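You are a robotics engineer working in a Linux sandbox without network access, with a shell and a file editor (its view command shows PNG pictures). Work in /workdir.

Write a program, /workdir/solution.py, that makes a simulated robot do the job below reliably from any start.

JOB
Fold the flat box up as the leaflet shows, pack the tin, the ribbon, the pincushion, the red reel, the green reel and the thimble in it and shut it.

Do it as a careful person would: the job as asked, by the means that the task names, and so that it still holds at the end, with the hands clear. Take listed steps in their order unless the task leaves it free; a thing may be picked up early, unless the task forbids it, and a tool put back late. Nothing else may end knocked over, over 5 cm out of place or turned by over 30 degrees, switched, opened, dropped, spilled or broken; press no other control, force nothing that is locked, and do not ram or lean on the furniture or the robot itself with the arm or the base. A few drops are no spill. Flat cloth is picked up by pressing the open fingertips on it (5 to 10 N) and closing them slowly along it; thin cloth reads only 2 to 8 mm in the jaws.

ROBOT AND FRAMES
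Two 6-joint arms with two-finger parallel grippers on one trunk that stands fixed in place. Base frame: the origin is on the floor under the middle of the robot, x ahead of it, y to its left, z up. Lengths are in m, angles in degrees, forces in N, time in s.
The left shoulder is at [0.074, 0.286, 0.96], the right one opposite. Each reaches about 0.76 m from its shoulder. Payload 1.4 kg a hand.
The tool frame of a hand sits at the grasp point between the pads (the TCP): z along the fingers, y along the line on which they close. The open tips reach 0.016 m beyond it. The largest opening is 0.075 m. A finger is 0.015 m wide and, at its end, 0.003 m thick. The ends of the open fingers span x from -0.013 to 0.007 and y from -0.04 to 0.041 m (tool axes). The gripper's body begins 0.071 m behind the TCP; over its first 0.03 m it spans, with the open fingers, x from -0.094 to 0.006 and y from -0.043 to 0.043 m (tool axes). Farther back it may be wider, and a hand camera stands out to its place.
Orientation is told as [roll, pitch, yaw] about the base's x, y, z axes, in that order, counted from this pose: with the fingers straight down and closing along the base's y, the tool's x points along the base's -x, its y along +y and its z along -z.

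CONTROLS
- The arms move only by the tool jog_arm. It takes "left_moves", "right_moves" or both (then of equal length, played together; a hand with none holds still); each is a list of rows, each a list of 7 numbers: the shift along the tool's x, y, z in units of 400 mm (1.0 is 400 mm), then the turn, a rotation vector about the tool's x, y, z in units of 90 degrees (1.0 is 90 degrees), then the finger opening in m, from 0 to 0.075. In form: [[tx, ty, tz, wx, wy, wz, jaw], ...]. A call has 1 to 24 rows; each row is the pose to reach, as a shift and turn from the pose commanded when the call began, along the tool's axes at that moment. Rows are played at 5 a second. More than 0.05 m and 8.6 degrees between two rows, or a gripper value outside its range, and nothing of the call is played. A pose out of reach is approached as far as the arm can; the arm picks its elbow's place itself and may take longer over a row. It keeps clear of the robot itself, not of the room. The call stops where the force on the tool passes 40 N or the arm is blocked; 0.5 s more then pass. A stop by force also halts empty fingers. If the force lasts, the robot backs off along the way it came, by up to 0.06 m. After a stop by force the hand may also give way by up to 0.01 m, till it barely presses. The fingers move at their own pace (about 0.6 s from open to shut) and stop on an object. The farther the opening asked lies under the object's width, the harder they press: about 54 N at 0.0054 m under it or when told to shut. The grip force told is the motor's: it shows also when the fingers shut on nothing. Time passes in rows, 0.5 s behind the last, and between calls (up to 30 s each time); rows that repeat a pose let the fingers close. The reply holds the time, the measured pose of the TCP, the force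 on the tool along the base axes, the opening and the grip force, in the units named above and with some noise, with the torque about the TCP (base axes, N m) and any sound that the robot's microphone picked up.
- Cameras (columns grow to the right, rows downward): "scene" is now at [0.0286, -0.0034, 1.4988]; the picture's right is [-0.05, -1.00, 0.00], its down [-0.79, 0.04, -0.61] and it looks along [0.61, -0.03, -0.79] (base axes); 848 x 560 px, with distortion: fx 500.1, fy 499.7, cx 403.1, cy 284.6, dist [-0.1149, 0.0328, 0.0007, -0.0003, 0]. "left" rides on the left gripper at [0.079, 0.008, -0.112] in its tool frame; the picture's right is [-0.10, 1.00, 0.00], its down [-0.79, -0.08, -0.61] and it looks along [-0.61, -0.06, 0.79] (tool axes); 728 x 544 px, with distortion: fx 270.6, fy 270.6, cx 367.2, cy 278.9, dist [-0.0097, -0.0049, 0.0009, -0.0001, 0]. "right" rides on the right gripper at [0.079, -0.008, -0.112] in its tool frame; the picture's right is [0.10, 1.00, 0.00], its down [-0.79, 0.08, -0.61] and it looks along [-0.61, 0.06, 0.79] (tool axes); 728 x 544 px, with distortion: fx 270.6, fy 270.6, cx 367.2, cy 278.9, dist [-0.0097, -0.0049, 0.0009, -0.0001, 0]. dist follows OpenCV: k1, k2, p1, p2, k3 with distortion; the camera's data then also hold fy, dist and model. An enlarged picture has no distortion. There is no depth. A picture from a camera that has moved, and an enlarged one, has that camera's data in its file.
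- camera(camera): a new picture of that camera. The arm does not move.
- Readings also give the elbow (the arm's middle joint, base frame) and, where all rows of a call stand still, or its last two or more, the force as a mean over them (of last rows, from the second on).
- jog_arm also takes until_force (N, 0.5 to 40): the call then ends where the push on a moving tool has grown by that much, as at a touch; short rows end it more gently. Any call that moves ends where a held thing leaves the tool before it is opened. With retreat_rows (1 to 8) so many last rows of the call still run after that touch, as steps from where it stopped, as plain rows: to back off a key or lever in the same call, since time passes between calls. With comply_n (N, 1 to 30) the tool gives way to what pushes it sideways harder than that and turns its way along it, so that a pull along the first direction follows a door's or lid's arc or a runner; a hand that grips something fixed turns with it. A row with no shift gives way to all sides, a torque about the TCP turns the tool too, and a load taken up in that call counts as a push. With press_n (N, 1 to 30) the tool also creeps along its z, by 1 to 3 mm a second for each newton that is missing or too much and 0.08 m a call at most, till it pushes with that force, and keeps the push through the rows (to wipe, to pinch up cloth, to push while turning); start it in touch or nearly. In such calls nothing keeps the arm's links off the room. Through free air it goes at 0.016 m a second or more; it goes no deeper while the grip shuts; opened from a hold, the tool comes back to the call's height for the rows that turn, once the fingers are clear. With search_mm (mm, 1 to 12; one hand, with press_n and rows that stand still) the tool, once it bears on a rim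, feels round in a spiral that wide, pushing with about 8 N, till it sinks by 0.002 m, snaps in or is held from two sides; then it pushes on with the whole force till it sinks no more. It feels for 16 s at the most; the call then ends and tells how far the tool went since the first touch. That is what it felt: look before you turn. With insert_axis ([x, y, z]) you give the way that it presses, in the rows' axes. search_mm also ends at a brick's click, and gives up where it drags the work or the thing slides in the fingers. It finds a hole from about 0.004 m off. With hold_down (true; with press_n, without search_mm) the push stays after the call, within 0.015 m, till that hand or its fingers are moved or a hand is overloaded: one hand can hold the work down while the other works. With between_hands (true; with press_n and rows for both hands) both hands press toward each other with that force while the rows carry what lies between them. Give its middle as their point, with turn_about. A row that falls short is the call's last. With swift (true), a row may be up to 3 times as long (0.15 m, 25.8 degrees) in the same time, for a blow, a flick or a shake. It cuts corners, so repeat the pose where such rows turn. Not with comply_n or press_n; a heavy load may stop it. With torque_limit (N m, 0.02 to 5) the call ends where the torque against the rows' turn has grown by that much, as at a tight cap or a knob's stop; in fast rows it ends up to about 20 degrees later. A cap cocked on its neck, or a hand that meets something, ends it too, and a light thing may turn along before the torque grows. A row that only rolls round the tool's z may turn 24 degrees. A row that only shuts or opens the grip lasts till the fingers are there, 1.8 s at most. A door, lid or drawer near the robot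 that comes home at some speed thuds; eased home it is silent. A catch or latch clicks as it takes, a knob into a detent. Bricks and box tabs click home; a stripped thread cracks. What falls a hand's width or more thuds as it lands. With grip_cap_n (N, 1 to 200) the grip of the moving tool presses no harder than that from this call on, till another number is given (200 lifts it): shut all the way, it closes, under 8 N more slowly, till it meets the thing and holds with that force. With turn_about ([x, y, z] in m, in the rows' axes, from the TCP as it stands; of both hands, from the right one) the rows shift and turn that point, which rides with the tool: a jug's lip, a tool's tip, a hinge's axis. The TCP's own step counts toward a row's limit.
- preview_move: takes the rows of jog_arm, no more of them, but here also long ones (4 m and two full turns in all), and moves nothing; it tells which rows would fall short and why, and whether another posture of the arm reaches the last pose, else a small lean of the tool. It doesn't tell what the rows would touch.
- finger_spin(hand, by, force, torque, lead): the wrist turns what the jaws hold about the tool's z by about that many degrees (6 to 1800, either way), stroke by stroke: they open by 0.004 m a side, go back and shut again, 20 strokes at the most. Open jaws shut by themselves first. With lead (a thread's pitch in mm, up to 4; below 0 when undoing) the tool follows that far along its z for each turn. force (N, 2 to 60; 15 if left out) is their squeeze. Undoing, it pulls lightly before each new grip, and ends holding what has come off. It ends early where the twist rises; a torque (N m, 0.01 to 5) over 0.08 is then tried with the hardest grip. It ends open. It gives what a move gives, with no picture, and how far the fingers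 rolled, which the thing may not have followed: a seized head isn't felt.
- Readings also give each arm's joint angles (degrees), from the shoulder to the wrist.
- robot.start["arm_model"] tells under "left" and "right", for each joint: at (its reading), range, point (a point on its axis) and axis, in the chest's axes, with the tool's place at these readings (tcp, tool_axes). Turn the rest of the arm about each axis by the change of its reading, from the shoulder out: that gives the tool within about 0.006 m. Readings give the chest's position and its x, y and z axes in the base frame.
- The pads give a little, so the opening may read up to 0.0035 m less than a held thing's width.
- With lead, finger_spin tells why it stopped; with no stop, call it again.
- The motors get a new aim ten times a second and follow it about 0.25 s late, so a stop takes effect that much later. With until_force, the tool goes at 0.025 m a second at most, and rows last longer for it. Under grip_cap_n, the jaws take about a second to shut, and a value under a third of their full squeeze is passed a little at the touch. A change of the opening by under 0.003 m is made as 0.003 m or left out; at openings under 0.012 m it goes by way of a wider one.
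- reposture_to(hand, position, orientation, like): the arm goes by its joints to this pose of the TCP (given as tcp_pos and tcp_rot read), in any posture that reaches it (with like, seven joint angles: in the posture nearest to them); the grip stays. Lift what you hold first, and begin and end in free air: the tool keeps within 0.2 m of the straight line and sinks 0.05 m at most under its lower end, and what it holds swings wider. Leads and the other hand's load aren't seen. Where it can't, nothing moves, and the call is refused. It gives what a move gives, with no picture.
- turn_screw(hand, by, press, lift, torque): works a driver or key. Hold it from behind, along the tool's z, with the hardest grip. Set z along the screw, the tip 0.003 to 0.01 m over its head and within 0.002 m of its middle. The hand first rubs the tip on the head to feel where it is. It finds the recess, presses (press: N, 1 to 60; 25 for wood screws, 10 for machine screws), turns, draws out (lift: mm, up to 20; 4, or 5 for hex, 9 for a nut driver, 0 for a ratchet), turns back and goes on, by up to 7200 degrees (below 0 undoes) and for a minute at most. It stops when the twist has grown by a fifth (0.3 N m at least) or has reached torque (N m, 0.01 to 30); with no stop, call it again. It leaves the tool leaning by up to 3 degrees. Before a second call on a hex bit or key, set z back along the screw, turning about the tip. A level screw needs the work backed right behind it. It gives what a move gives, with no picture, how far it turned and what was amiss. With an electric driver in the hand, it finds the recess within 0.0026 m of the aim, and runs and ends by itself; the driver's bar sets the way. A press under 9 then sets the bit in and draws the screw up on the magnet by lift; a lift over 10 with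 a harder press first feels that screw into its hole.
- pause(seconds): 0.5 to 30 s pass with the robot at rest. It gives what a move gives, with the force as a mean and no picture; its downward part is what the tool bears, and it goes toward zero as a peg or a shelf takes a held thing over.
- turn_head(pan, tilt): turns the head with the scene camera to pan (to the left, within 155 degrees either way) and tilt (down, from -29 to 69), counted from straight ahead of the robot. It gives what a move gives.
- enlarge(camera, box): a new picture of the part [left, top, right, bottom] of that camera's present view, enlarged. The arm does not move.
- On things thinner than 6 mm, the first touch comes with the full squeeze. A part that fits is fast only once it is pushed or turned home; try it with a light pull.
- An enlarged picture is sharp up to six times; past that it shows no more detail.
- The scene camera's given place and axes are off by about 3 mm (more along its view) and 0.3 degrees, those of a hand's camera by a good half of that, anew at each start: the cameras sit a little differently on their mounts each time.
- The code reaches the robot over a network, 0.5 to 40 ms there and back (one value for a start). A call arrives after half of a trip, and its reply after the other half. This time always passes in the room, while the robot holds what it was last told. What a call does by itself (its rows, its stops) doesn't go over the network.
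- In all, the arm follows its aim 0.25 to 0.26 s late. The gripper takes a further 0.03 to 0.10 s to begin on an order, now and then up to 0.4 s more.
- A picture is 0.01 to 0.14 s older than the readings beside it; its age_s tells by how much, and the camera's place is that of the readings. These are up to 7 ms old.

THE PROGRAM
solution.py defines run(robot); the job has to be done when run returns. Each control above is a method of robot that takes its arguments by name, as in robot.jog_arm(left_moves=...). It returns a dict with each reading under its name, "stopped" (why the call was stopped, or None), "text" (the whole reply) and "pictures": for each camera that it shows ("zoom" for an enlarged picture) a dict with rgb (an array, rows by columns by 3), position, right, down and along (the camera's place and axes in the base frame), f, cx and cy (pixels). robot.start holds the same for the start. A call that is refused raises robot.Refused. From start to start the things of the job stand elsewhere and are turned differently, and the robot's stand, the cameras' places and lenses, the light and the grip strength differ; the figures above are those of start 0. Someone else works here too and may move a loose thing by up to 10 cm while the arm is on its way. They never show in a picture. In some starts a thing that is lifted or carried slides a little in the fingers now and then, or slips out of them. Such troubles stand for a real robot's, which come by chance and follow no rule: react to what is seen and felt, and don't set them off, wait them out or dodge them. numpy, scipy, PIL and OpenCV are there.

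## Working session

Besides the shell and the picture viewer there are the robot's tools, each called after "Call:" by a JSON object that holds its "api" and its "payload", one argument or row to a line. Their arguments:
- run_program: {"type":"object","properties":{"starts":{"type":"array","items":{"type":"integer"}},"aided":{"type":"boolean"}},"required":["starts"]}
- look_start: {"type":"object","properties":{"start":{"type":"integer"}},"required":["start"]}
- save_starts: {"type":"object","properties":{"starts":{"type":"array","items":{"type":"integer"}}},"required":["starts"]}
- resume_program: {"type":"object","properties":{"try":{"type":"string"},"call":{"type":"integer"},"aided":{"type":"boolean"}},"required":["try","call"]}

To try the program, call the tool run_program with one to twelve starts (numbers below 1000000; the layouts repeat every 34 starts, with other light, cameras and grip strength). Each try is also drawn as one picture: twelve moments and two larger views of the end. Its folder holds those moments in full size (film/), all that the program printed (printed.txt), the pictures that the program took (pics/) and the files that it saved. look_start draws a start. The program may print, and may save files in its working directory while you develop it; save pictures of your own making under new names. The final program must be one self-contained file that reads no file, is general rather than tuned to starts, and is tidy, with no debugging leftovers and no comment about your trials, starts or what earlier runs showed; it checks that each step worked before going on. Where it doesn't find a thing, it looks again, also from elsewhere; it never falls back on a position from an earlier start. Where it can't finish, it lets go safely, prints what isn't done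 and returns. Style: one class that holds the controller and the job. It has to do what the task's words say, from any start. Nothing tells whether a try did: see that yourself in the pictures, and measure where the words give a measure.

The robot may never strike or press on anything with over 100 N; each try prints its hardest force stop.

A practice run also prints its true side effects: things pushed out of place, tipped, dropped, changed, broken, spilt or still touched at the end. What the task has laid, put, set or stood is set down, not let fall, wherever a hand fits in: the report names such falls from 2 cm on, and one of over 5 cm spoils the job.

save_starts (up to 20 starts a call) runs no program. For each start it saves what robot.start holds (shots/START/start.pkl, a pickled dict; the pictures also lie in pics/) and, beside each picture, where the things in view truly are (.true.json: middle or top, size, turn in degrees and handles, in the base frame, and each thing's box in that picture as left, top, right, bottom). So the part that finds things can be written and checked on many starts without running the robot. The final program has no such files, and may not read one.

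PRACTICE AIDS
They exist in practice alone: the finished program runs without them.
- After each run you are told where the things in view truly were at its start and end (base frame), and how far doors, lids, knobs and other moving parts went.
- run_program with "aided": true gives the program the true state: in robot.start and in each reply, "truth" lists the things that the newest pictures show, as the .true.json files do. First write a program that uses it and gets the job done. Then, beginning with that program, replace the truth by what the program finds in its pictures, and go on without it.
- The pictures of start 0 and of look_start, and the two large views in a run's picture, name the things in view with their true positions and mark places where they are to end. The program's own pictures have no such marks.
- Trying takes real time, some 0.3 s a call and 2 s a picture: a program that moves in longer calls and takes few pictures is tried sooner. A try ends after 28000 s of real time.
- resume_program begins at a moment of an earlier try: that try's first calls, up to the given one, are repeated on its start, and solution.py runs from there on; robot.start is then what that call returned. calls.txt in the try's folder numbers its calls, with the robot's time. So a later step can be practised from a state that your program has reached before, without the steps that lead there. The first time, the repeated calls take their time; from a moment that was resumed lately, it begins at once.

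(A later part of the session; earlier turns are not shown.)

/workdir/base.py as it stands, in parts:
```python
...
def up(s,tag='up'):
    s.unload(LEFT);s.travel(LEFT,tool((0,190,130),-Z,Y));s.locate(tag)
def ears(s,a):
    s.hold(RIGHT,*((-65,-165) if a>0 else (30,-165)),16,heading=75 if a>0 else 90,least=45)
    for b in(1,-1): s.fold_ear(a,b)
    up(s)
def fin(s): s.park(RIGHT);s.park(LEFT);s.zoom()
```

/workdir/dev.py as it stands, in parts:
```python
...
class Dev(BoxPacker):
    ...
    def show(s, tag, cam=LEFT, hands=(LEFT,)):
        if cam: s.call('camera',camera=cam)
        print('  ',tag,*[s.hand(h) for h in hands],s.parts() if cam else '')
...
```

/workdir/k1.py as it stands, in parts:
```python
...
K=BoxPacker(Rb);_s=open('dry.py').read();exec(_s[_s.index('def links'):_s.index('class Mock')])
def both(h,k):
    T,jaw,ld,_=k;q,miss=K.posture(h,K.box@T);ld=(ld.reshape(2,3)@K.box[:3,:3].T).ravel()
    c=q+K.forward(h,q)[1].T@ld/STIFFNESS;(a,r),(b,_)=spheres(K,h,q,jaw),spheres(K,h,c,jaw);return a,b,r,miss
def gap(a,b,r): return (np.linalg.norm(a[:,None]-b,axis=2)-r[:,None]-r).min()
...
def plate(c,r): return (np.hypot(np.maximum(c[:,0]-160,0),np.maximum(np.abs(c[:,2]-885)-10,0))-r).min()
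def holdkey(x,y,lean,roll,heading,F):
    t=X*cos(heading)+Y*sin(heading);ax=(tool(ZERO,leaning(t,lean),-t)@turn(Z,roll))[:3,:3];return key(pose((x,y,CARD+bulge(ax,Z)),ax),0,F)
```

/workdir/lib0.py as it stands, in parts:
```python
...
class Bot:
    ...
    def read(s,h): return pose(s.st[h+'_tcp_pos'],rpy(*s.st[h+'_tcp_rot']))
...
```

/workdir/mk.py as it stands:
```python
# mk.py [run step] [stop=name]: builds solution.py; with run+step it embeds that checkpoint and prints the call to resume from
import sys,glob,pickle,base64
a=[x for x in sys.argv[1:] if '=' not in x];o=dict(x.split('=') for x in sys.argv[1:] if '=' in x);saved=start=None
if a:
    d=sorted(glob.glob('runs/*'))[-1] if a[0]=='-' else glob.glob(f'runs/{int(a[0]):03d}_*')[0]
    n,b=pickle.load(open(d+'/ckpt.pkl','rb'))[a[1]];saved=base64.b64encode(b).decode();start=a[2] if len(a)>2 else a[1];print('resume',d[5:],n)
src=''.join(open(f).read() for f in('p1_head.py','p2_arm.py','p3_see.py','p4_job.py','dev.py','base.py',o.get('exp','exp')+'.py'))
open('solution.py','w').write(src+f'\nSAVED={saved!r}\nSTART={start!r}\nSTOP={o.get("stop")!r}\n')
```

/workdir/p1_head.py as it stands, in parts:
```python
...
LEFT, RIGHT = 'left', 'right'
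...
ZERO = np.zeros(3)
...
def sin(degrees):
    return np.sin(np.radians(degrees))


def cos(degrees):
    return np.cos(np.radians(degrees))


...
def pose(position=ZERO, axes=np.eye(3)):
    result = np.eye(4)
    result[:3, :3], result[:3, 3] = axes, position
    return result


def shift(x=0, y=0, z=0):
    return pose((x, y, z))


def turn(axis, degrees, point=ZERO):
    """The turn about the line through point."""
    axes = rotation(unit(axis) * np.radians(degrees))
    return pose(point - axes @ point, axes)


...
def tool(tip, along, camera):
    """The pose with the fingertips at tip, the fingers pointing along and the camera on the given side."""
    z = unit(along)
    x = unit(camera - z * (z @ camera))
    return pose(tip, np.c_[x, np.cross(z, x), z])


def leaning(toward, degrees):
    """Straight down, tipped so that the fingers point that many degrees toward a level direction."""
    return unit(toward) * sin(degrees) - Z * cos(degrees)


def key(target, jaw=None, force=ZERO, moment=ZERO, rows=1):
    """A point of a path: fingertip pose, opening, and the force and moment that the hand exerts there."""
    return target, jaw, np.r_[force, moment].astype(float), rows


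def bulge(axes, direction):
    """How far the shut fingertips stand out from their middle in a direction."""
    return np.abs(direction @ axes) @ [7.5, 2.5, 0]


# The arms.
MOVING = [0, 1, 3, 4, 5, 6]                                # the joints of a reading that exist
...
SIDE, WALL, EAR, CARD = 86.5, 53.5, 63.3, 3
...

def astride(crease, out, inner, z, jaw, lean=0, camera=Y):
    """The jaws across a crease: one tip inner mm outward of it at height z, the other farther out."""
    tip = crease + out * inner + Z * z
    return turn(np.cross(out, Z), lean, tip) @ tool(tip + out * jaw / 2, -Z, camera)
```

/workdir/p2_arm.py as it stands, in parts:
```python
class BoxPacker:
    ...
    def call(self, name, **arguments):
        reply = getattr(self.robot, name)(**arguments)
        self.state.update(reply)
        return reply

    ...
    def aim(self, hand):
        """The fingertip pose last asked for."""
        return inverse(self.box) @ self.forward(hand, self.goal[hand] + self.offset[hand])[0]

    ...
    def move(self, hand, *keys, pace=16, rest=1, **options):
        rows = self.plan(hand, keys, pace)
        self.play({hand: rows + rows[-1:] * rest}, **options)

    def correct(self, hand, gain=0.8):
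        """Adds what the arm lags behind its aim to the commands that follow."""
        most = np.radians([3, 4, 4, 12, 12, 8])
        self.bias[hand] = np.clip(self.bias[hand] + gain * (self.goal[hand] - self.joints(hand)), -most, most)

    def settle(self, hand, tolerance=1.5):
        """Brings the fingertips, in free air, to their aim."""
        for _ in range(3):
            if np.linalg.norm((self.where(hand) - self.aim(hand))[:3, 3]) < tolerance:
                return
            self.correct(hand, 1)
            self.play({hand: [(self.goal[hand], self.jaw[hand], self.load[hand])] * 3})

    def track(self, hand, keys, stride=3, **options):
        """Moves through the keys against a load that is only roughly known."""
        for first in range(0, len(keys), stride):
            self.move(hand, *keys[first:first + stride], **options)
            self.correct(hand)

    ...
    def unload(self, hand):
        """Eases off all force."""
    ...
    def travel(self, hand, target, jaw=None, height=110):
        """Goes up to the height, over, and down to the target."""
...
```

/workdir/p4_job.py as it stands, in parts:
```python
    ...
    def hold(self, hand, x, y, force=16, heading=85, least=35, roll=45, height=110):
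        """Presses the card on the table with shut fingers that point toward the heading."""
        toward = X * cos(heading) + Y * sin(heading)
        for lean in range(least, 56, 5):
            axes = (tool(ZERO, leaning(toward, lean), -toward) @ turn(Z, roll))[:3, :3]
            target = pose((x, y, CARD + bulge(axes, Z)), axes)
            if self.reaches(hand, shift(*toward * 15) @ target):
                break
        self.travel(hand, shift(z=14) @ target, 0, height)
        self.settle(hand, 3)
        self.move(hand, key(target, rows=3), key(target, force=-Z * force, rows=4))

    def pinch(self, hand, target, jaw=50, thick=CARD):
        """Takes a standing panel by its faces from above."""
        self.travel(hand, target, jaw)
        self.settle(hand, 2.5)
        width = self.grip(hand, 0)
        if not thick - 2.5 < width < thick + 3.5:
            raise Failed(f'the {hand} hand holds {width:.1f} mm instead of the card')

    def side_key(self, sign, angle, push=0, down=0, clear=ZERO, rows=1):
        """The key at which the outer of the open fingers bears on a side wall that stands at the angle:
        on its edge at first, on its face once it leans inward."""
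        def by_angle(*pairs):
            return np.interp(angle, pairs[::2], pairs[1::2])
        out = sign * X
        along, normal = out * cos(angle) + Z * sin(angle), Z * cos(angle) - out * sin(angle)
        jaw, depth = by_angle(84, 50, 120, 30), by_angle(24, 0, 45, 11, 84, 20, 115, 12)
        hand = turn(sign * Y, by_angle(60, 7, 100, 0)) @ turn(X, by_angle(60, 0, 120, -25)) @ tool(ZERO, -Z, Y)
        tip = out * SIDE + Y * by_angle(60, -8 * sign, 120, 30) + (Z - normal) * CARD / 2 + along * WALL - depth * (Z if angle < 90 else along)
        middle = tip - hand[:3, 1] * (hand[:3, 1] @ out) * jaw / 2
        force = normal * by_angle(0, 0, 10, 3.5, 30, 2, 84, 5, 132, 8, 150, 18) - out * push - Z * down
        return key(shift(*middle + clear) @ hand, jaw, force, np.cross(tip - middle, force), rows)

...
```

```bash
cd /workdir && python3 - <<'E'
s=open('p1_head.py').read()
a=s.index("def bulge(");b=s.index("# The arms.")
s=s[:a]+'''def bulge(axes, direction, height=0):
    """How far the shut fingers stand out from the middle of their tips in a direction, up to a height above it."""
    corners = np.array([(x, y, 0) for x in (7.5, -7.5) for y in (2.5, -2.5)]) @ axes.T
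    edges = np.array([(x, y, -1) for x in (0, -0.95) for y in (0.29, -0.29)]) @ axes.T
    lengths = np.clip((height - corners[:, 2]) / np.maximum(edges[:, 2], 0.1), 0, 70) if height else np.zeros(4)
    return max((corners @ direction).max(), ((corners + edges * lengths[:, None]) @ direction).max())


def ramp(x, *pairs):
    """The value at x of the broken line through x0, y0, x1, y1 and so on."""
    return np.interp(x, pairs[::2], pairs[1::2])


def swung(out, angle):
    """The direction along a panel that stands at the angle, and the direction in which it folds on."""
    return out * cos(angle) + Z * sin(angle), Z * cos(angle) - out * sin(angle)


'''+s[b:]
s=s[:s.index("def astride(")].rstrip()+'''


def one_finger(tip, out, lean, jaw, force, tilt=0, rows=1, camera=Y):
    """The key at which the outer of the open fingers exerts a force with its tip. The fingers point inward
    by lean and away from the camera's side by tilt."""
    hand = turn(np.cross(Z, out), lean) @ turn(np.cross(camera, Z), -tilt) @ tool(ZERO, -Z, camera)
    middle = tip - hand[:3, 1] * np.sign(hand[:3, 1] @ out) * jaw / 2
    return key(shift(*middle) @ hand, jaw, force, np.cross(tip - middle, force), rows)


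'''
open('p1_head.py','w').write(s)
s=open('p4_job.py').read()
a=s.index("    def side_key(")
s=s[:a].replace("bulge(axes, Z)","bulge(axes, -Z)")+'''    def lift_edge(self, crease, out, width, push, camera=Y):
        """Raises a panel from the table: one finger presses on its edge and takes it up by friction."""
        def at(angle, inward, down=0, clear=ZERO, rows=1):
            along, normal = swung(out, angle)
            tip = crease + (Z - normal) * CARD / 2 + along * width - Z * ramp(angle, 24, 0, 45, 11, 84, 25)
            force = normal * ramp(angle, 0, 0, 10, 3.5, 30, 2) - out * inward - Z * down
            return one_finger(tip + clear, out, 7, 50, force, rows=rows, camera=camera)
        self.travel(LEFT, *at(0, 0, clear=8 * out + 12 * Z)[:2])
        self.settle(LEFT)
        pressing = self.load[RIGHT][2] * Z
        self.move(RIGHT, key(self.aim(RIGHT), force=pressing + push / 2 * out, rows=2), rest=0)
        self.move(LEFT, at(0, 0, 5, 5 * out, 4), at(0, 7, 5, rows=4), at(0, 7, 12, rows=3), at(0, push, 12, rows=3))
        self.move(LEFT, at(0, push, rows=5), *[at(angle, push) for angle in np.r_[1:21:1.25, 22:37:2]],
                  *[at(angle, push * (72 - angle) / 36) for angle in range(42, 73, 6)])
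        self.move(RIGHT, key(self.aim(RIGHT), force=pressing, rows=2), rest=0)
        self.move(LEFT, at(50, 0, clear=8 * out + 5 * Z, rows=5))

    def overfold(self, crease, out, width, last, hard=0, tilt=25, camera=Y):
        """Pushes a partly raised panel far past upright, so that it springs back to about upright."""
        def at(angle, pushing=True, clear=ZERO):
            along, normal = swung(out, angle)
            depth = ramp(angle, 35, 17, 60, 22, 90, 18, 120, 12) * (Z if angle < 90 else along)
            tip = crease + (Z - normal) * CARD / 2 + along * width - depth + Z * 7 * sin(tilt)
            force = normal * ramp(angle, 35, 0, 70, 4, 132, 7, last, 7 + hard) * pushing
            return one_finger(tip + clear, out, ramp(angle, 70, 7, 110, 0), ramp(angle, 84, 50, 120, 30), force, tilt, 1, camera)
        self.travel(LEFT, *at(35, False, 10 * out)[:2], height=25 if self.aim(LEFT)[2, 3] < 60 else 110)
        self.move(LEFT, *[at(angle) for angle in range(35, 96, 6)])
        self.track(LEFT, [at(angle) for angle in np.linspace(100, last, 12)])
        self.call('pause', seconds=3)
        self.show('over')
        self.unload(LEFT)
        self.move(LEFT, *[at(angle, False) for angle in np.linspace(last, 75, 7)])

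    # ---------------------------------------------------------------- the side walls and their ears

    def fold_side(self, sign):
        if sign > 0:
            self.hold(RIGHT, -30, -45, 21, heading=88, least=40, roll=-70)
        else:
            self.hold(RIGHT, 22, -45, 22, heading=92, least=45, roll=50)
        self.lift_edge(np.array([sign * SIDE, -8 * sign, 0]), sign * X, WALL, 11 + sign)
        self.show('lifted')
        self.overfold(np.array([sign * SIDE, 28, 0]), sign * X, WALL, 150, hard=6)

    def fold_ear(self, across, lengthwise, last=156):
        """Pushes an ear round with shut fingers until it lies almost against its side wall."""
        hinge = np.array([across * SIDE, lengthwise * EAR, 38])
        axes = tool(ZERO, leaning(-Y, 20), -lengthwise * Y)[:3, :3]

        def at(angle, push=0):
            along = lengthwise * Y * cos(angle) - across * X * sin(angle)
            normal = -lengthwise * Y * sin(angle) - across * X * cos(angle)
            return key(pose(hinge + along * 40 - normal * (CARD / 2 + bulge(axes, normal, 15)), axes), 0, normal * push)
        self.travel(LEFT, at(-48)[0], 0, height=85)
        self.move(LEFT, *[at(angle, ramp(angle, -40, 0, 10, 2)) for angle in range(-40, 81, 10)])
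        self.track(LEFT, [at(angle, 2.5) for angle in np.linspace(90, last, 9)])
        self.call('pause', seconds=2)
        self.show('ear')
        self.unload(LEFT)
        self.move(LEFT, *[at(angle) for angle in np.linspace(last, 70, 7)])
'''
open('p4_job.py','w').write(s)
s=open('base.py').read()
a=s.index("def ears(");b=s.index("def fin(")
s=s[:a]+'''def ears(s,b):
    for a in(-1,1):
        if b<0: s.unload(RIGHT);s.hold(RIGHT,-40*a,-160,16,heading=85,least=45,roll=-60*a,height=30)
        s.fold_ear(a,b);up(s)
'''+s[b:]
open('base.py','w').write(s)
E
cat > exp.py <<'E'
STEPS=[('begin',begin),('drags',drags),
('far',lambda s:(s.fold_side(1),up(s))),
('near',lambda s:(s.fold_side(-1),up(s))),
('ears',lambda s:ears(s,1)),
('ears2',lambda s:ears(s,-1)),
('fin',fin)]
S={'far side':90,'near side':90}
FOLDS={'near':{'far side':90},'ears':S,'ears2':S}
E
python3 mk.py 29 far && python3 dry.py
```

```text
resume 029_start19 55
  far      cmd 33/69 slip 4/69 cplate 64/61 hands 50/71 low 40/61/r far 614/84 
  near     cmd 40/124 slip 0/124 cplate 49/116 hands 41/124 low 40/106/r far 464/155 card 13/114/r 
  ears     cmd 103/197 slip 25/197 cplate 56/163 hands 49/197 low 43/159/r far 625/189 card 13/159/r 
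  ears2    cmd 96/265 slip 57/223 cplate 49/247 hands 66/267 low 37/247/r far 567/251 card 13/211/r 
  fin      cmd 239/273 slip 238/273 cplate 61/271 hands 267/273 low 37/271/r far 439/277 card 45/271/r 
```

Call:
{"api": "resume_program", "payload": {
  "try": "029_start19",
  "call": 55,
  "aided": true
}}

```text
start 19: the program ran to its end; ended at 349 s after 242 calls; force stops 0; side effects: none; picture: runs/040_start19/film.png
truly, at the start (base frame, m): flat box middle [0.356, 0.097, 0.741], turned -3.0 degrees; tin middle [0.455, -0.147, 0.75], turned -59.0 degrees; flat box inside top [0.356, 0.099, 0.743], turned -3.0 degrees; ribbon middle [0.536, -0.123, 0.75], turned -149.0 degrees; pincushion middle [0.611, -0.041, 0.754], turned -13.0 degrees; red reel middle [0.578, -0.215, 0.755], turned -128.0 degrees; green reel middle [0.695, -0.074, 0.755], turned -25.0 degrees; thimble middle [0.322, -0.168, 0.751], turned -140.0 degrees; flat box left side middle [0.243, 0.103, 0.741], turned to -0.0 degrees (shut 90.0, open 0.0); flat box back wall middle [0.361, 0.19, 0.741], turned to -0.0 degrees (shut 90.0, open 0.0); flat box left back ear middle [0.249, 0.196, 0.741], turned to 0.0 degrees (shut 90.0, open 0.0); flat box front wall middle [0.351, 0.004, 0.741], turned to -0.0 degrees (shut 90.0, open 0.0); flat box left front ear middle [0.238, 0.011, 0.741], turned to -0.0 degrees (shut 90.0, open 0.0); flat box wall top middle [0.349, -0.026, 0.741], turned to -0.0 degrees (shut 90.0, open 0.0); flat box right side middle [0.469, 0.091, 0.741], turned to -0.0 degrees (shut 90.0, open 0.0); flat box inner wall middle [0.347, -0.055, 0.741], turned to -0.0 degrees (shut 90.0, open 0.0)
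truly, at the end (base frame, m): flat box middle [0.402, 0.207, 0.742], turned -4.0 degrees; tin middle [0.455, -0.147, 0.75], turned -59.0 degrees; flat box inside top [0.402, 0.209, 0.743], turned -4.0 degrees; ribbon middle [0.536, -0.123, 0.75], turned -149.0 degrees; pincushion middle [0.611, -0.041, 0.754], turned -13.0 degrees; red reel middle [0.578, -0.215, 0.755], turned -128.0 degrees; green reel middle [0.695, -0.074, 0.755], turned -25.0 degrees; thimble middle [0.322, -0.168, 0.751], turned -140.0 degrees; flat box left lid wing middle [0.312, 0.397, 0.742], turned to 0.1 degrees (shut 90.0, open 0.0); flat box lid flap middle [0.419, 0.471, 0.742], turned to 0.0 degrees (shut 90.0, open 0.0); flat box lid middle [0.413, 0.388, 0.741], turned to 0.1 degrees (shut 90.0, open 0.0); flat box left back ear middle [0.321, 0.305, 0.768], turned to -3.2 degrees (shut 90.0, open 0.0); flat box back wall middle [0.408, 0.3, 0.742], turned to -0.1 degrees (shut 90.0, open 0.0); flat box right lid wing middle [0.515, 0.385, 0.742], turned to 0.1 degrees (shut 90.0, open 0.0); flat box right back ear middle [0.497, 0.294, 0.768], turned to -0.7 degrees (shut 90.0, open 0.0); flat box left side middle [0.316, 0.213, 0.768], turned to 91.2 degrees (shut 90.0, open 0.0)
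truly, parts that move: flat box left side turns from 90 (shut) to 0 (open) degrees: -0 at the start, -0 to 158.2 on the way, 91.2 at the end; flat box back wall turns from 90 (shut) to 0 (open) degrees: -0 at the start, -9.8 to 0.1 on the way, -0.1 at the end; flat box left back ear turns from 90 (shut) to 0 (open) degrees: 0 at the start, -69.4 to 20.4 on the way, -3.2 at the end; flat box front wall turns from 90 (shut) to 0 (open) degrees: -0 at the start, -5.1 to 2.8 on the way, 0 at the end; flat box left front ear turns from 90 (shut) to 0 (open) degrees: -0 at the start, -69.4 to 5.2 on the way, -5.6 at the end; flat box wall top turns from 90 (shut) to 0 (open) degrees: -0 at the start, -0.2 to 1.9 on the way, -0.1 at the end; flat box right side turns from 90 (shut) to 0 (open) degrees: -0 at the start, -0 to 147.1 on the way, 127.6 at the end; flat box inner wall turns from 90 (shut) to 0 (open) degrees: -0 at the start, -0 to 2 on the way, 0.1 at the end
# far 55 t88
   lifted l(95,-5,42.8) e(-11,3,6) w49.9 f(-9,3,-0) rs=23 box(1,0,1 y0 t0)
   over l(31,29,27.6) e(-5,1,1) w30.1 f(3,-0,11) rs=147 rbe=-28 box(1,0,1 y0 t0)
   up rs=86 rfe=-12 box(1,0,1 y0 t0)
# near 109 t147
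   lifted l(-85,5,48.9) e(20,-3,12) w48.6 f(3,-2,-1) ls=18 rfe=-12 rs=86 box(1,0,1 y0 t0)
   over l(-22,29,25.2) e(14,1,-1) w29.8 f(-1,-3,8) ls=158 lbe=-69 rfe=-12 rs=86 lfe=-69 box(2,0,1 y0 t0)
   up rfe=-12 rs=86 ls=91 lfe=-36 box(2,0,1 y0 t0)
# ears 171 t208
   ear l(-65,30,37.7) e(-2,-1,-0) w0.0 f(3,2,-1) ls=129 rfe=-12 rs=86 box(0,0,1 y-1 t0)
   up rfe=-12 rs=86 ls=91 lfe=-36 box(0,0,1 y-1 t0)
   ear l(66,32,40.4) e(3,1,2) w0.0 f(-4,-0,2) rs=117 rbe=2 rfe=-12 ls=91 box(0,0,1 y0 t0)
   up rfe=-12 rs=86 ls=91 lfe=-36 box(-1,-0,1 y1 t0)
# ears2 221 t270
   ear l(-61,-33,35.8) e(-4,-0,-2) w0.0 f(3,-1,-1) ls=134 lfe=-5 rfe=-12 box(0,0,2 y0 t0)
   up rfe=-12 lfe=-6 rs=86 box(0,0,2 y0 t0)
   ear l(61,-32,43.0) e(4,0,5) w0.0 f(-4,0,1) rs=126 lfe=-6 box(-0,1,2 y0 t0)
   up lfe=-6 box(-0,1,2 y0 t0)
# fin 287 t334
    lbe=-3 ls=91 box(0,0,2 y0 t0)
# end 297 t349
```

```bash
cd /workdir
python3 - <<'E'
s=open('p4_job.py').read()
s=s.replace("ramp(angle, 35, 17, 60, 22, 90, 18, 120, 12)","ramp(angle, 15, 11, 35, 17, 60, 22, 90, 18, 120, 12)")
s=s.replace("force = normal * ramp(angle, 35, 0, 70, 4, 132, 7, last, 7 + hard) * pushing","force = normal * ramp(angle, 15, 1, 70, 3, 132, 7, last, 7 + hard) - out * ramp(angle, 40, 5, 70, 0)")
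s=s.replace("ramp(angle, 84, 50, 120, 30), force, tilt, 1, camera)","ramp(angle, 84, 50, 120, 30),\n                              force * pushing, tilt, 1, camera)")
s=s.replace("*at(35, False, 10 * out)[:2]","*at(15, False, 10 * out + 4 * Z)[:2]").replace("self.move(LEFT, *[at(angle) for angle in range(35, 96, 6)])","self.move(LEFT, at(15, False, 4 * out), at(15, False), *[at(angle) for angle in range(15, 96, 5)])")
s=s.replace("WALL, 150, hard=6)","WALL, 149 + sign, hard=5 + sign)")
s=s[:s.index("    def fold_ear(")]+'''    def fold_ear(self, across, lengthwise, last=158):
        """Takes an ear from above and turns it until it lies almost against its side wall."""
        hinge, axis = np.array([across * SIDE, lengthwise * EAR, 0]), across * lengthwise * Z
        grip = tool(hinge + lengthwise * 45 * Y + 32 * Z, -Z, lengthwise * across * Y)

        def turned(angle, twist=0):
            return key(turn(axis, angle, hinge) @ grip, moment=axis * twist)
        self.pinch(LEFT, shift(x=14 * across) @ turned(4)[0], 70)
        self.show('pinch', 0)
        self.move(LEFT, *[turned(angle, 50 + 1.4 * angle) for angle in np.linspace(8, last - 16, 18)], pace=32)
        self.correct(LEFT)
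        self.move(LEFT, *[turned(angle, 50 + 1.4 * angle) for angle in (last - 10, last - 5, last)], rest=12)
        self.show('ear')
        self.unload(LEFT)
        self.move(LEFT, *[turned(angle) for angle in np.linspace(last, 88, 10)], pace=32)
        self.grip(LEFT, 26)
'''
s=s.replace("        self.travel(hand, target, jaw)\n        self.settle(hand, 2.5)","        self.travel(hand, target, jaw, 85)\n        self.settle(hand, 2.5)")
open('p4_job.py','w').write(s)
s=open('base.py').read()
a=s.index("def ears(");b=s.index("def fin(")
s=s[:a]+'''def ears(s,b):
    if b>0: s.hold(RIGHT,0,-160,16,heading=80,least=40,roll=60,height=30)
    for a in(-1,1): s.fold_ear(a,b)
    up(s)
'''+s[b:]
open('base.py','w').write(s)
E
python3 mk.py 40 ears && python3 dry.py
```

```text
resume 040_start19 171
  ears     cmd 114/206 slip 67/206 cplate 87/179 hands 93/206 low 43/171/r far 569/200 card 14/171/r 
  ears2    cmd 0/242 slip -45/236 cplate 72/219 hands -23/236 low 51/219/r far 563/238 card 58/225/l !!
  fin      cmd 242/261 slip 240/261 cplate 96/261 hands 266/261 low 51/259/r far 455/263 card 67/259/r 
```

View /workdir/tmp/m1.png

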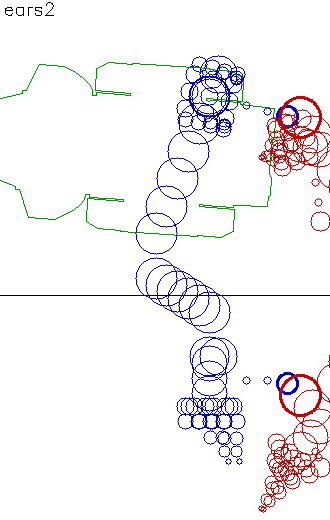

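```bash
cd /workdir && cat > tmp/t1.py <<'E'
exec(open('k1.py').read())
for B in((400,205,-4),(400,160,0)):
  K.box=shift(*B[:2],740)@turn(Z,B[2]);L=[]
  for a in(-1,1):
    hinge,axis=np.array([a*SIDE,-EAR,0]),-a*Z;grip=tool(hinge-45*Y+32*Z,-Z,-a*Y)
    L+=[both(LEFT,key(shift(x=14*a*(t==4),z=z)@turn(axis,t,hinge)@grip,70 if t==4 else 3)) for t,z in((4,0),(4,50),(20,0),(40,0),(60,0),(90,0),(120,0))]
  print([round(l[3]) for l in L]);res=[]
  for x,lean,roll,hd in itertools.product((-60,-30,0,30),(45,52),(-85,-60,60,85),(55,65,75,85,95)):
    a,b,r,miss=both(RIGHT,holdkey(x,-165,lean,roll,hd,-13*Z))
    if miss>.5 or plate(b,r)<40: continue
    cc=min(gap(l[0],b,r) for l in L);cm=min(gap(l[0],a,r) for l in L);res.append((round(min(cc,cm+10)),round(cc),round(cm),x,lean,roll,hd,round((a[16:,2]-r[16:]).min()-740)))
  print(sorted(res,reverse=True)[:6])
E
python3 tmp/t1.py
```

```text
[0, 0, 0, 0, 0, 0, 0, 0, 0, 0, 0, 0, 0, 0]
[(41, 51, 31, 30, 52, 85, 95, 27), (40, 55, 30, 30, 52, 85, 65, 27), (40, 53, 30, 0, 52, 85, 75, 27), (36, 52, 26, 30, 52, 85, 75, 27), (36, 37, 26, 30, 52, 60, 65, 34), (34, 48, 24, 30, 52, 85, 85, 27)]
[0, 0, 0, 0, 0, 0, 0, 0, 0, 0, 0, 0, 0, 0]
[(52, 62, 42, 30, 52, 85, 95, 27), (46, 55, 36, 30, 52, 85, 85, 27), (43, 55, 33, 30, 52, 85, 75, 27), (40, 57, 30, 0, 52, 85, 75, 27), (40, 48, 30, 30, 52, 85, 65, 27), (38, 50, 28, 0, 52, 85, 85, 27)]
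```

```bash
cd /workdir && sed -i 's/s.hold(RIGHT,0,-160,16,heading=80,least=40,roll=60,height=30)/s.hold(RIGHT,10,-165,13,heading=75,least=51,roll=85,height=30)/' base.py && python3 mk.py 40 ears && python3 dry.py
```

```text
resume 040_start19 171
  ears     cmd 125/173 slip 118/189 cplate 87/179 hands 142/189 low 28/177/r far 569/200 card 14/171/r 
  ears2    cmd 40/242 slip 10/242 cplate 72/219 hands 24/242 low 28/219/r far 563/238 card 58/225/l 
  fin      cmd 250/261 slip 247/261 cplate 94/261 hands 279/261 low 28/259/r far 455/263 card 83/259/r 
```

Call:
{"api": "resume_program", "payload": {
  "try": "040_start19",
  "call": 171,
  "aided": true
}}

```text
start 19: the program ran to its end; ended at 342 s after 118 calls; force stops 0; side effects: none; picture: runs/041_start19/film.png
truly, at the start (base frame, m): flat box middle [0.356, 0.097, 0.741], turned -3.0 degrees; tin middle [0.455, -0.147, 0.75], turned -59.0 degrees; flat box inside top [0.356, 0.099, 0.743], turned -3.0 degrees; ribbon middle [0.536, -0.123, 0.75], turned -149.0 degrees; pincushion middle [0.611, -0.041, 0.754], turned -13.0 degrees; red reel middle [0.578, -0.215, 0.755], turned -128.0 degrees; green reel middle [0.695, -0.074, 0.755], turned -25.0 degrees; thimble middle [0.322, -0.168, 0.751], turned -140.0 degrees; flat box left side middle [0.243, 0.103, 0.741], turned to -0.0 degrees (shut 90.0, open 0.0); flat box back wall middle [0.361, 0.19, 0.741], turned to -0.0 degrees (shut 90.0, open 0.0); flat box left back ear middle [0.249, 0.196, 0.741], turned to 0.0 degrees (shut 90.0, open 0.0); flat box front wall middle [0.351, 0.004, 0.741], turned to -0.0 degrees (shut 90.0, open 0.0); flat box left front ear middle [0.238, 0.011, 0.741], turned to -0.0 degrees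 (shut 90.0, open 0.0); flat box wall top middle [0.349, -0.026, 0.741], turned to -0.0 degrees (shut 90.0, open 0.0); flat box right side middle [0.469, 0.091, 0.741], turned to -0.0 degrees (shut 90.0, open 0.0); flat box inner wall middle [0.347, -0.055, 0.741], turned to -0.0 degrees (shut 90.0, open 0.0)
truly, at the end (base frame, m): flat box middle [0.4, 0.207, 0.742], turned -5.0 degrees; tin middle [0.455, -0.147, 0.75], turned -59.0 degrees; flat box inside top [0.4, 0.209, 0.743], turned -5.0 degrees; ribbon middle [0.536, -0.123, 0.75], turned -149.0 degrees; pincushion middle [0.611, -0.041, 0.754], turned -13.0 degrees; red reel middle [0.578, -0.215, 0.755], turned -128.0 degrees; green reel middle [0.695, -0.074, 0.755], turned -25.0 degrees; thimble middle [0.322, -0.168, 0.751], turned -140.0 degrees; flat box left lid wing middle [0.314, 0.4, 0.742], turned to 0.0 degrees (shut 90.0, open 0.0); flat box lid flap middle [0.422, 0.471, 0.742], turned to 0.0 degrees (shut 90.0, open 0.0); flat box lid middle [0.415, 0.388, 0.742], turned to 0.0 degrees (shut 90.0, open 0.0); flat box left back ear middle [0.349, 0.276, 0.768], turned to 87.4 degrees (shut 90.0, open 0.0); flat box back wall middle [0.408, 0.3, 0.742], turned to -0.1 degrees (shut 90.0, open 0.0); flat box right lid wing middle [0.517, 0.383, 0.742], turned to 0.0 degrees (shut 90.0, open 0.0); flat box right back ear middle [0.464, 0.265, 0.77], turned to 90.1 degrees (shut 90.0, open 0.0); flat box left side middle [0.315, 0.215, 0.768], turned to 91.2 degrees (shut 90.0, open 0.0)
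truly, parts that move: flat box left side turns from 90 (shut) to 0 (open) degrees: -0 at the start, -0 to 158.2 on the way, 91.2 at the end; flat box back wall turns from 90 (shut) to 0 (open) degrees: -0 at the start, -0.9 to 0.5 on the way, -0.1 at the end; flat box left back ear turns from 90 (shut) to 0 (open) degrees: 0 at the start, -69.4 to 156.8 on the way, 87.4 at the end; flat box front wall turns from 90 (shut) to 0 (open) degrees: -0 at the start, -6.1 to 0.6 on the way, 0.2 at the end; flat box left front ear turns from 90 (shut) to 0 (open) degrees: -0 at the start, -69.4 to 156.5 on the way, 87.4 at the end; flat box wall top turns from 90 (shut) to 0 (open) degrees: -0 at the start, -0.1 to 2.2 on the way, -0 at the end; flat box right side turns from 90 (shut) to 0 (open) degrees: -0 at the start, -0 to 147.1 on the way, 86.5 at the end; flat box inner wall turns from 90 (shut) to 0 (open) degrees: -0 at the start, -0 to 3.3 on the way, 0 at the end
# ears 171 t208
   pinch l(-97,109,31.6) e(-0,1,-0) w1.9 f(2,-0,1) 
   ear l(-67,21,33.5) e(2,-1,1) w1.9 f(3,-3,-4) lbe=157 iw=2 ls=89 wt=2 fw=-4 lfe=-36 rfe=-12 box(1,0,5 y-1 t1)
   pinch l(93,108,30.7) e(-4,0,-1) w2.2 f(-2,0,3) 
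   ear l(70,21,31.8) e(1,-1,-0) w2.2 f(-4,1,0) rbe=159 rs=91 rfe=-12 lbe=87 box(3,1,2 y-2 t0)
   up rfe=-12 lfe=-36 box(3,1,2 y-2 t0)
# ears2 230 t275
   pinch l(-91,-112,31.9) e(6,-4,-0) w1.9 f(3,-3,0) 
   ear l(-75,-21,34.0) e(-6,0,2) w1.9 f(2,-2,-3) lfe=156 iw=2 ls=92 wt=2 fw=-4 lbe=87 rfe=-12 box(-8,0,6 y2 t0)
   pinch l(84,-111,37.3) e(-14,-3,5) w2.2 f(-6,2,2) 
   ear l(64,-15,38.0) e(-5,7,6) w1.9 f(-6,3,4) rs=88 rfe=159 rbe=90 lfe=87 box(-6,-1,2 y1 t1)
   up rfe=90 lfe=87 box(-6,-1,2 y1 t0)
# fin 281 t330
    lbe=87 rbe=90 ls=91 box(0,0,2 y0 t0)
# end 289 t342
```

```bash
cd /workdir && ls && wc -l p1_head.py p2_arm.py p3_see.py p4_job.py dev.py base.py exp.py mk.py dry.py k1.py && cat p1_head.py
```

```text
base.py
cal0.py
dev.py
dry.py
e2.py
exp.py
fold.py
k1.py
lay.py
lib0.py
lib1.py
maps.py
mk.py
mk.sh
model0.py
montage.py
old
p1_head.py
p2_arm.py
p3_see.py
p4_job.py
pics
pp.sh
runs
s19.py
s19b.py
shots
solution.py
start0
tmp
tr.py
v.py
  169 p1_head.py
  248 p2_arm.py
    0 p3_see.py
   84 p4_job.py
   62 dev.py
   26 base.py
    8 exp.py
    8 mk.py
   92 dry.py
   18 k1.py
  715 total
"""Folds a flat mailer box, packs six sewing things in it and shuts it. Lengths are in mm."""
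import cv2
import numpy as np
from scipy.spatial.transform import Rotation

LEFT, RIGHT = 'left', 'right'
HANDS = (LEFT, RIGHT)
X, Y, Z = np.eye(3)
ZERO = np.zeros(3)


class Failed(Exception):
    """A step did not have the effect that it should have."""


def unit(v):
    return np.asarray(v, float) / np.linalg.norm(v)


def sin(degrees):
    return np.sin(np.radians(degrees))


def cos(degrees):
    return np.cos(np.radians(degrees))


def rotation(vector):
    return cv2.Rodrigues(np.asarray(vector, float))[0]


def rotation_vector(matrix):
    return Rotation.from_matrix(matrix).as_rotvec()


def pose(position=ZERO, axes=np.eye(3)):
    result = np.eye(4)
    result[:3, :3], result[:3, 3] = axes, position
    return result


def shift(x=0, y=0, z=0):
    return pose((x, y, z))


def turn(axis, degrees, point=ZERO):
    """The turn about the line through point."""
    axes = rotation(unit(axis) * np.radians(degrees))
    return pose(point - axes @ point, axes)


def apply(frame, points):
    return np.asarray(points, float) @ frame[:3, :3].T + frame[:3, 3]


def inverse(frame):
    return pose(-frame[:3, 3] @ frame[:3, :3], frame[:3, :3].T)


def blend(a, b, share):
    return pose(a[:3, 3] + share * (b[:3, 3] - a[:3, 3]),
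                a[:3, :3] @ rotation(share * rotation_vector(a[:3, :3].T @ b[:3, :3])))


def stages(a, b, length, degrees):
    """How many steps of that length and turn lead from one pose to the other."""
    angle = np.degrees(np.linalg.norm(rotation_vector(a[:3, :3].T @ b[:3, :3])))
    return max(1, int(np.ceil(max(np.linalg.norm(b[:3, 3] - a[:3, 3]) / length, angle / degrees))))


def tool(tip, along, camera):
    """The pose with the fingertips at tip, the fingers pointing along and the camera on the given side."""
    z = unit(along)
    x = unit(camera - z * (z @ camera))
    return pose(tip, np.c_[x, np.cross(z, x), z])


def leaning(toward, degrees):
    """Straight down, tipped so that the fingers point that many degrees toward a level direction."""
    return unit(toward) * sin(degrees) - Z * cos(degrees)


def key(target, jaw=None, force=ZERO, moment=ZERO, rows=1):
    """A point of a path: fingertip pose, opening, and the force and moment that the hand exerts there."""
    return target, jaw, np.r_[force, moment].astype(float), rows


def bulge(axes, direction, height=0):
    """How far the shut fingers stand out from the middle of their tips in a direction, up to a height above it."""
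    corners = np.array([(x, y, 0) for x in (7.5, -7.5) for y in (2.5, -2.5)]) @ axes.T
    edges = np.array([(x, y, -1) for x in (0, -0.95) for y in (0.29, -0.29)]) @ axes.T
    lengths = np.clip((height - corners[:, 2]) / np.maximum(edges[:, 2], 0.1), 0, 70) if height else np.zeros(4)
    return max((corners @ direction).max(), ((corners + edges * lengths[:, None]) @ direction).max())


def ramp(x, *pairs):
    """The value at x of the broken line through x0, y0, x1, y1 and so on."""
    return np.interp(x, pairs[::2], pairs[1::2])


def swung(out, angle):
    """The direction along a panel that stands at the angle, and the direction in which it folds on."""
    return out * cos(angle) + Z * sin(angle), Z * cos(angle) - out * sin(angle)


# The arms.
MOVING = [0, 1, 3, 4, 5, 6]                                # the joints of a reading that exist
STIFFNESS = np.array([80e3, 80e3, 80e3, 10e3, 10e3, 10e3])   # N mm per radian
FRICTION = np.radians([0.22, 1.35, 1.0, 0.8, 0.75, 0.85])    # how far a joint trails its command
MOST_STRAIN = np.radians(16.5)                             # a joint that trails more counts as blocked
TIP = shift(-3, 0, 12.5)                                   # between the fingertips, in the tool frame
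DOWN = np.diag([-1.0, 1, -1])                              # the tool's axes at roll, pitch and yaw 0
OPEN = 75
PARK = {LEFT: tool((300, 520, 900), leaning((1, 1, 0), 15), -X - Y),
        RIGHT: tool((300, -400, 900), leaning((1, 0, 0), 15), -X)}

# The blank: where its creases lie, and how wide the panels are.
SIDE, WALL, EAR, CARD = 86.5, 53.5, 63.3, 3
FRONT, BACK, LID, FLAP, WING = -66.5, 66.5, 119.6, 243.1, 82


def mirrored(half):
    return half + [(-x, y) for x, y in half[::-1]]


def blank():
    """Each panel: its parent, a point of its crease, the way outward from that, and its outline when flat."""
    panels = {
        'base': (None, ZERO, X, mirrored([(SIDE, FRONT), (SIDE, BACK)])),
        'front': ('base', FRONT * Y, -Y, mirrored([(SIDE, FRONT), (88, -71.5), (88, -119.5)])),
        'top': ('front', -119.5 * Y, -Y, mirrored([(84, -119.5), (84, -126.3)])),
        'inner': ('top', -126.3 * Y, -Y, mirrored([(83.5, -126.3), (81.2, -177), (66, -177), (62.8, -180),
                                                   (32.8, -180), (28.5, -177)])),
        'back': ('base', BACK * Y, Y, mirrored([(87, BACK), (87, LID)])),
        'lid': ('back', LID * Y, Y, mirrored([(83, LID), (83, FLAP)])),
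        'flap': ('lid', FLAP * Y, Y, mirrored([(77.3, FLAP), (65.5, 287.7)]))}
    for sign, name in ((1, 'far'), (-1, 'near')):
        def outline(points, along=1):
            return [(sign * x, along * y) for x, y in points]
        panels[name + ' side'] = ('base', sign * SIDE * X, sign * X,
                                  outline([(SIDE, -63.5), (140, -63.5), (140, 63.5), (SIDE, 63.5)]))
        panels[name + ' wing'] = ('lid', sign * WING * X, sign * X, outline([
            (WING, 126.3), (92, 128.3), (100, 133.5), (109, 143.5), (118.5, 158), (127.6, 176), (127.6, 218.7), (WING, 237.5)]))
        for along, end in ((1, ' back ear'), (-1, ' front ear')):
            panels[name + end] = (name + ' side', along * EAR * Y, along * Y,
                                  outline([(90, EAR), (138.2, EAR), (138.2, 103), (128, 123), (90, 123)], along))
    return panels


PANELS = blank()


def folded(angles):
    """How each panel is moved from where it lies flat, with the creases at these angles."""
    frames = {}
    for name, (parent, point, out, _) in PANELS.items():
        fold = turn(np.cross(out, Z), angles.get(name, 0), point + Z * CARD / 2)
        frames[name] = frames[parent] @ fold if parent else fold
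    return frames


def one_finger(tip, out, lean, jaw, force, tilt=0, rows=1, camera=Y):
    """The key at which the outer of the open fingers exerts a force with its tip. The fingers point inward
    by lean and away from the camera's side by tilt."""
    hand = turn(np.cross(Z, out), lean) @ turn(np.cross(camera, Z), -tilt) @ tool(ZERO, -Z, camera)
    middle = tip - hand[:3, 1] * np.sign(hand[:3, 1] @ out) * jaw / 2
    return key(shift(*middle) @ hand, jaw, force, np.cross(tip - middle, force), rows)
```

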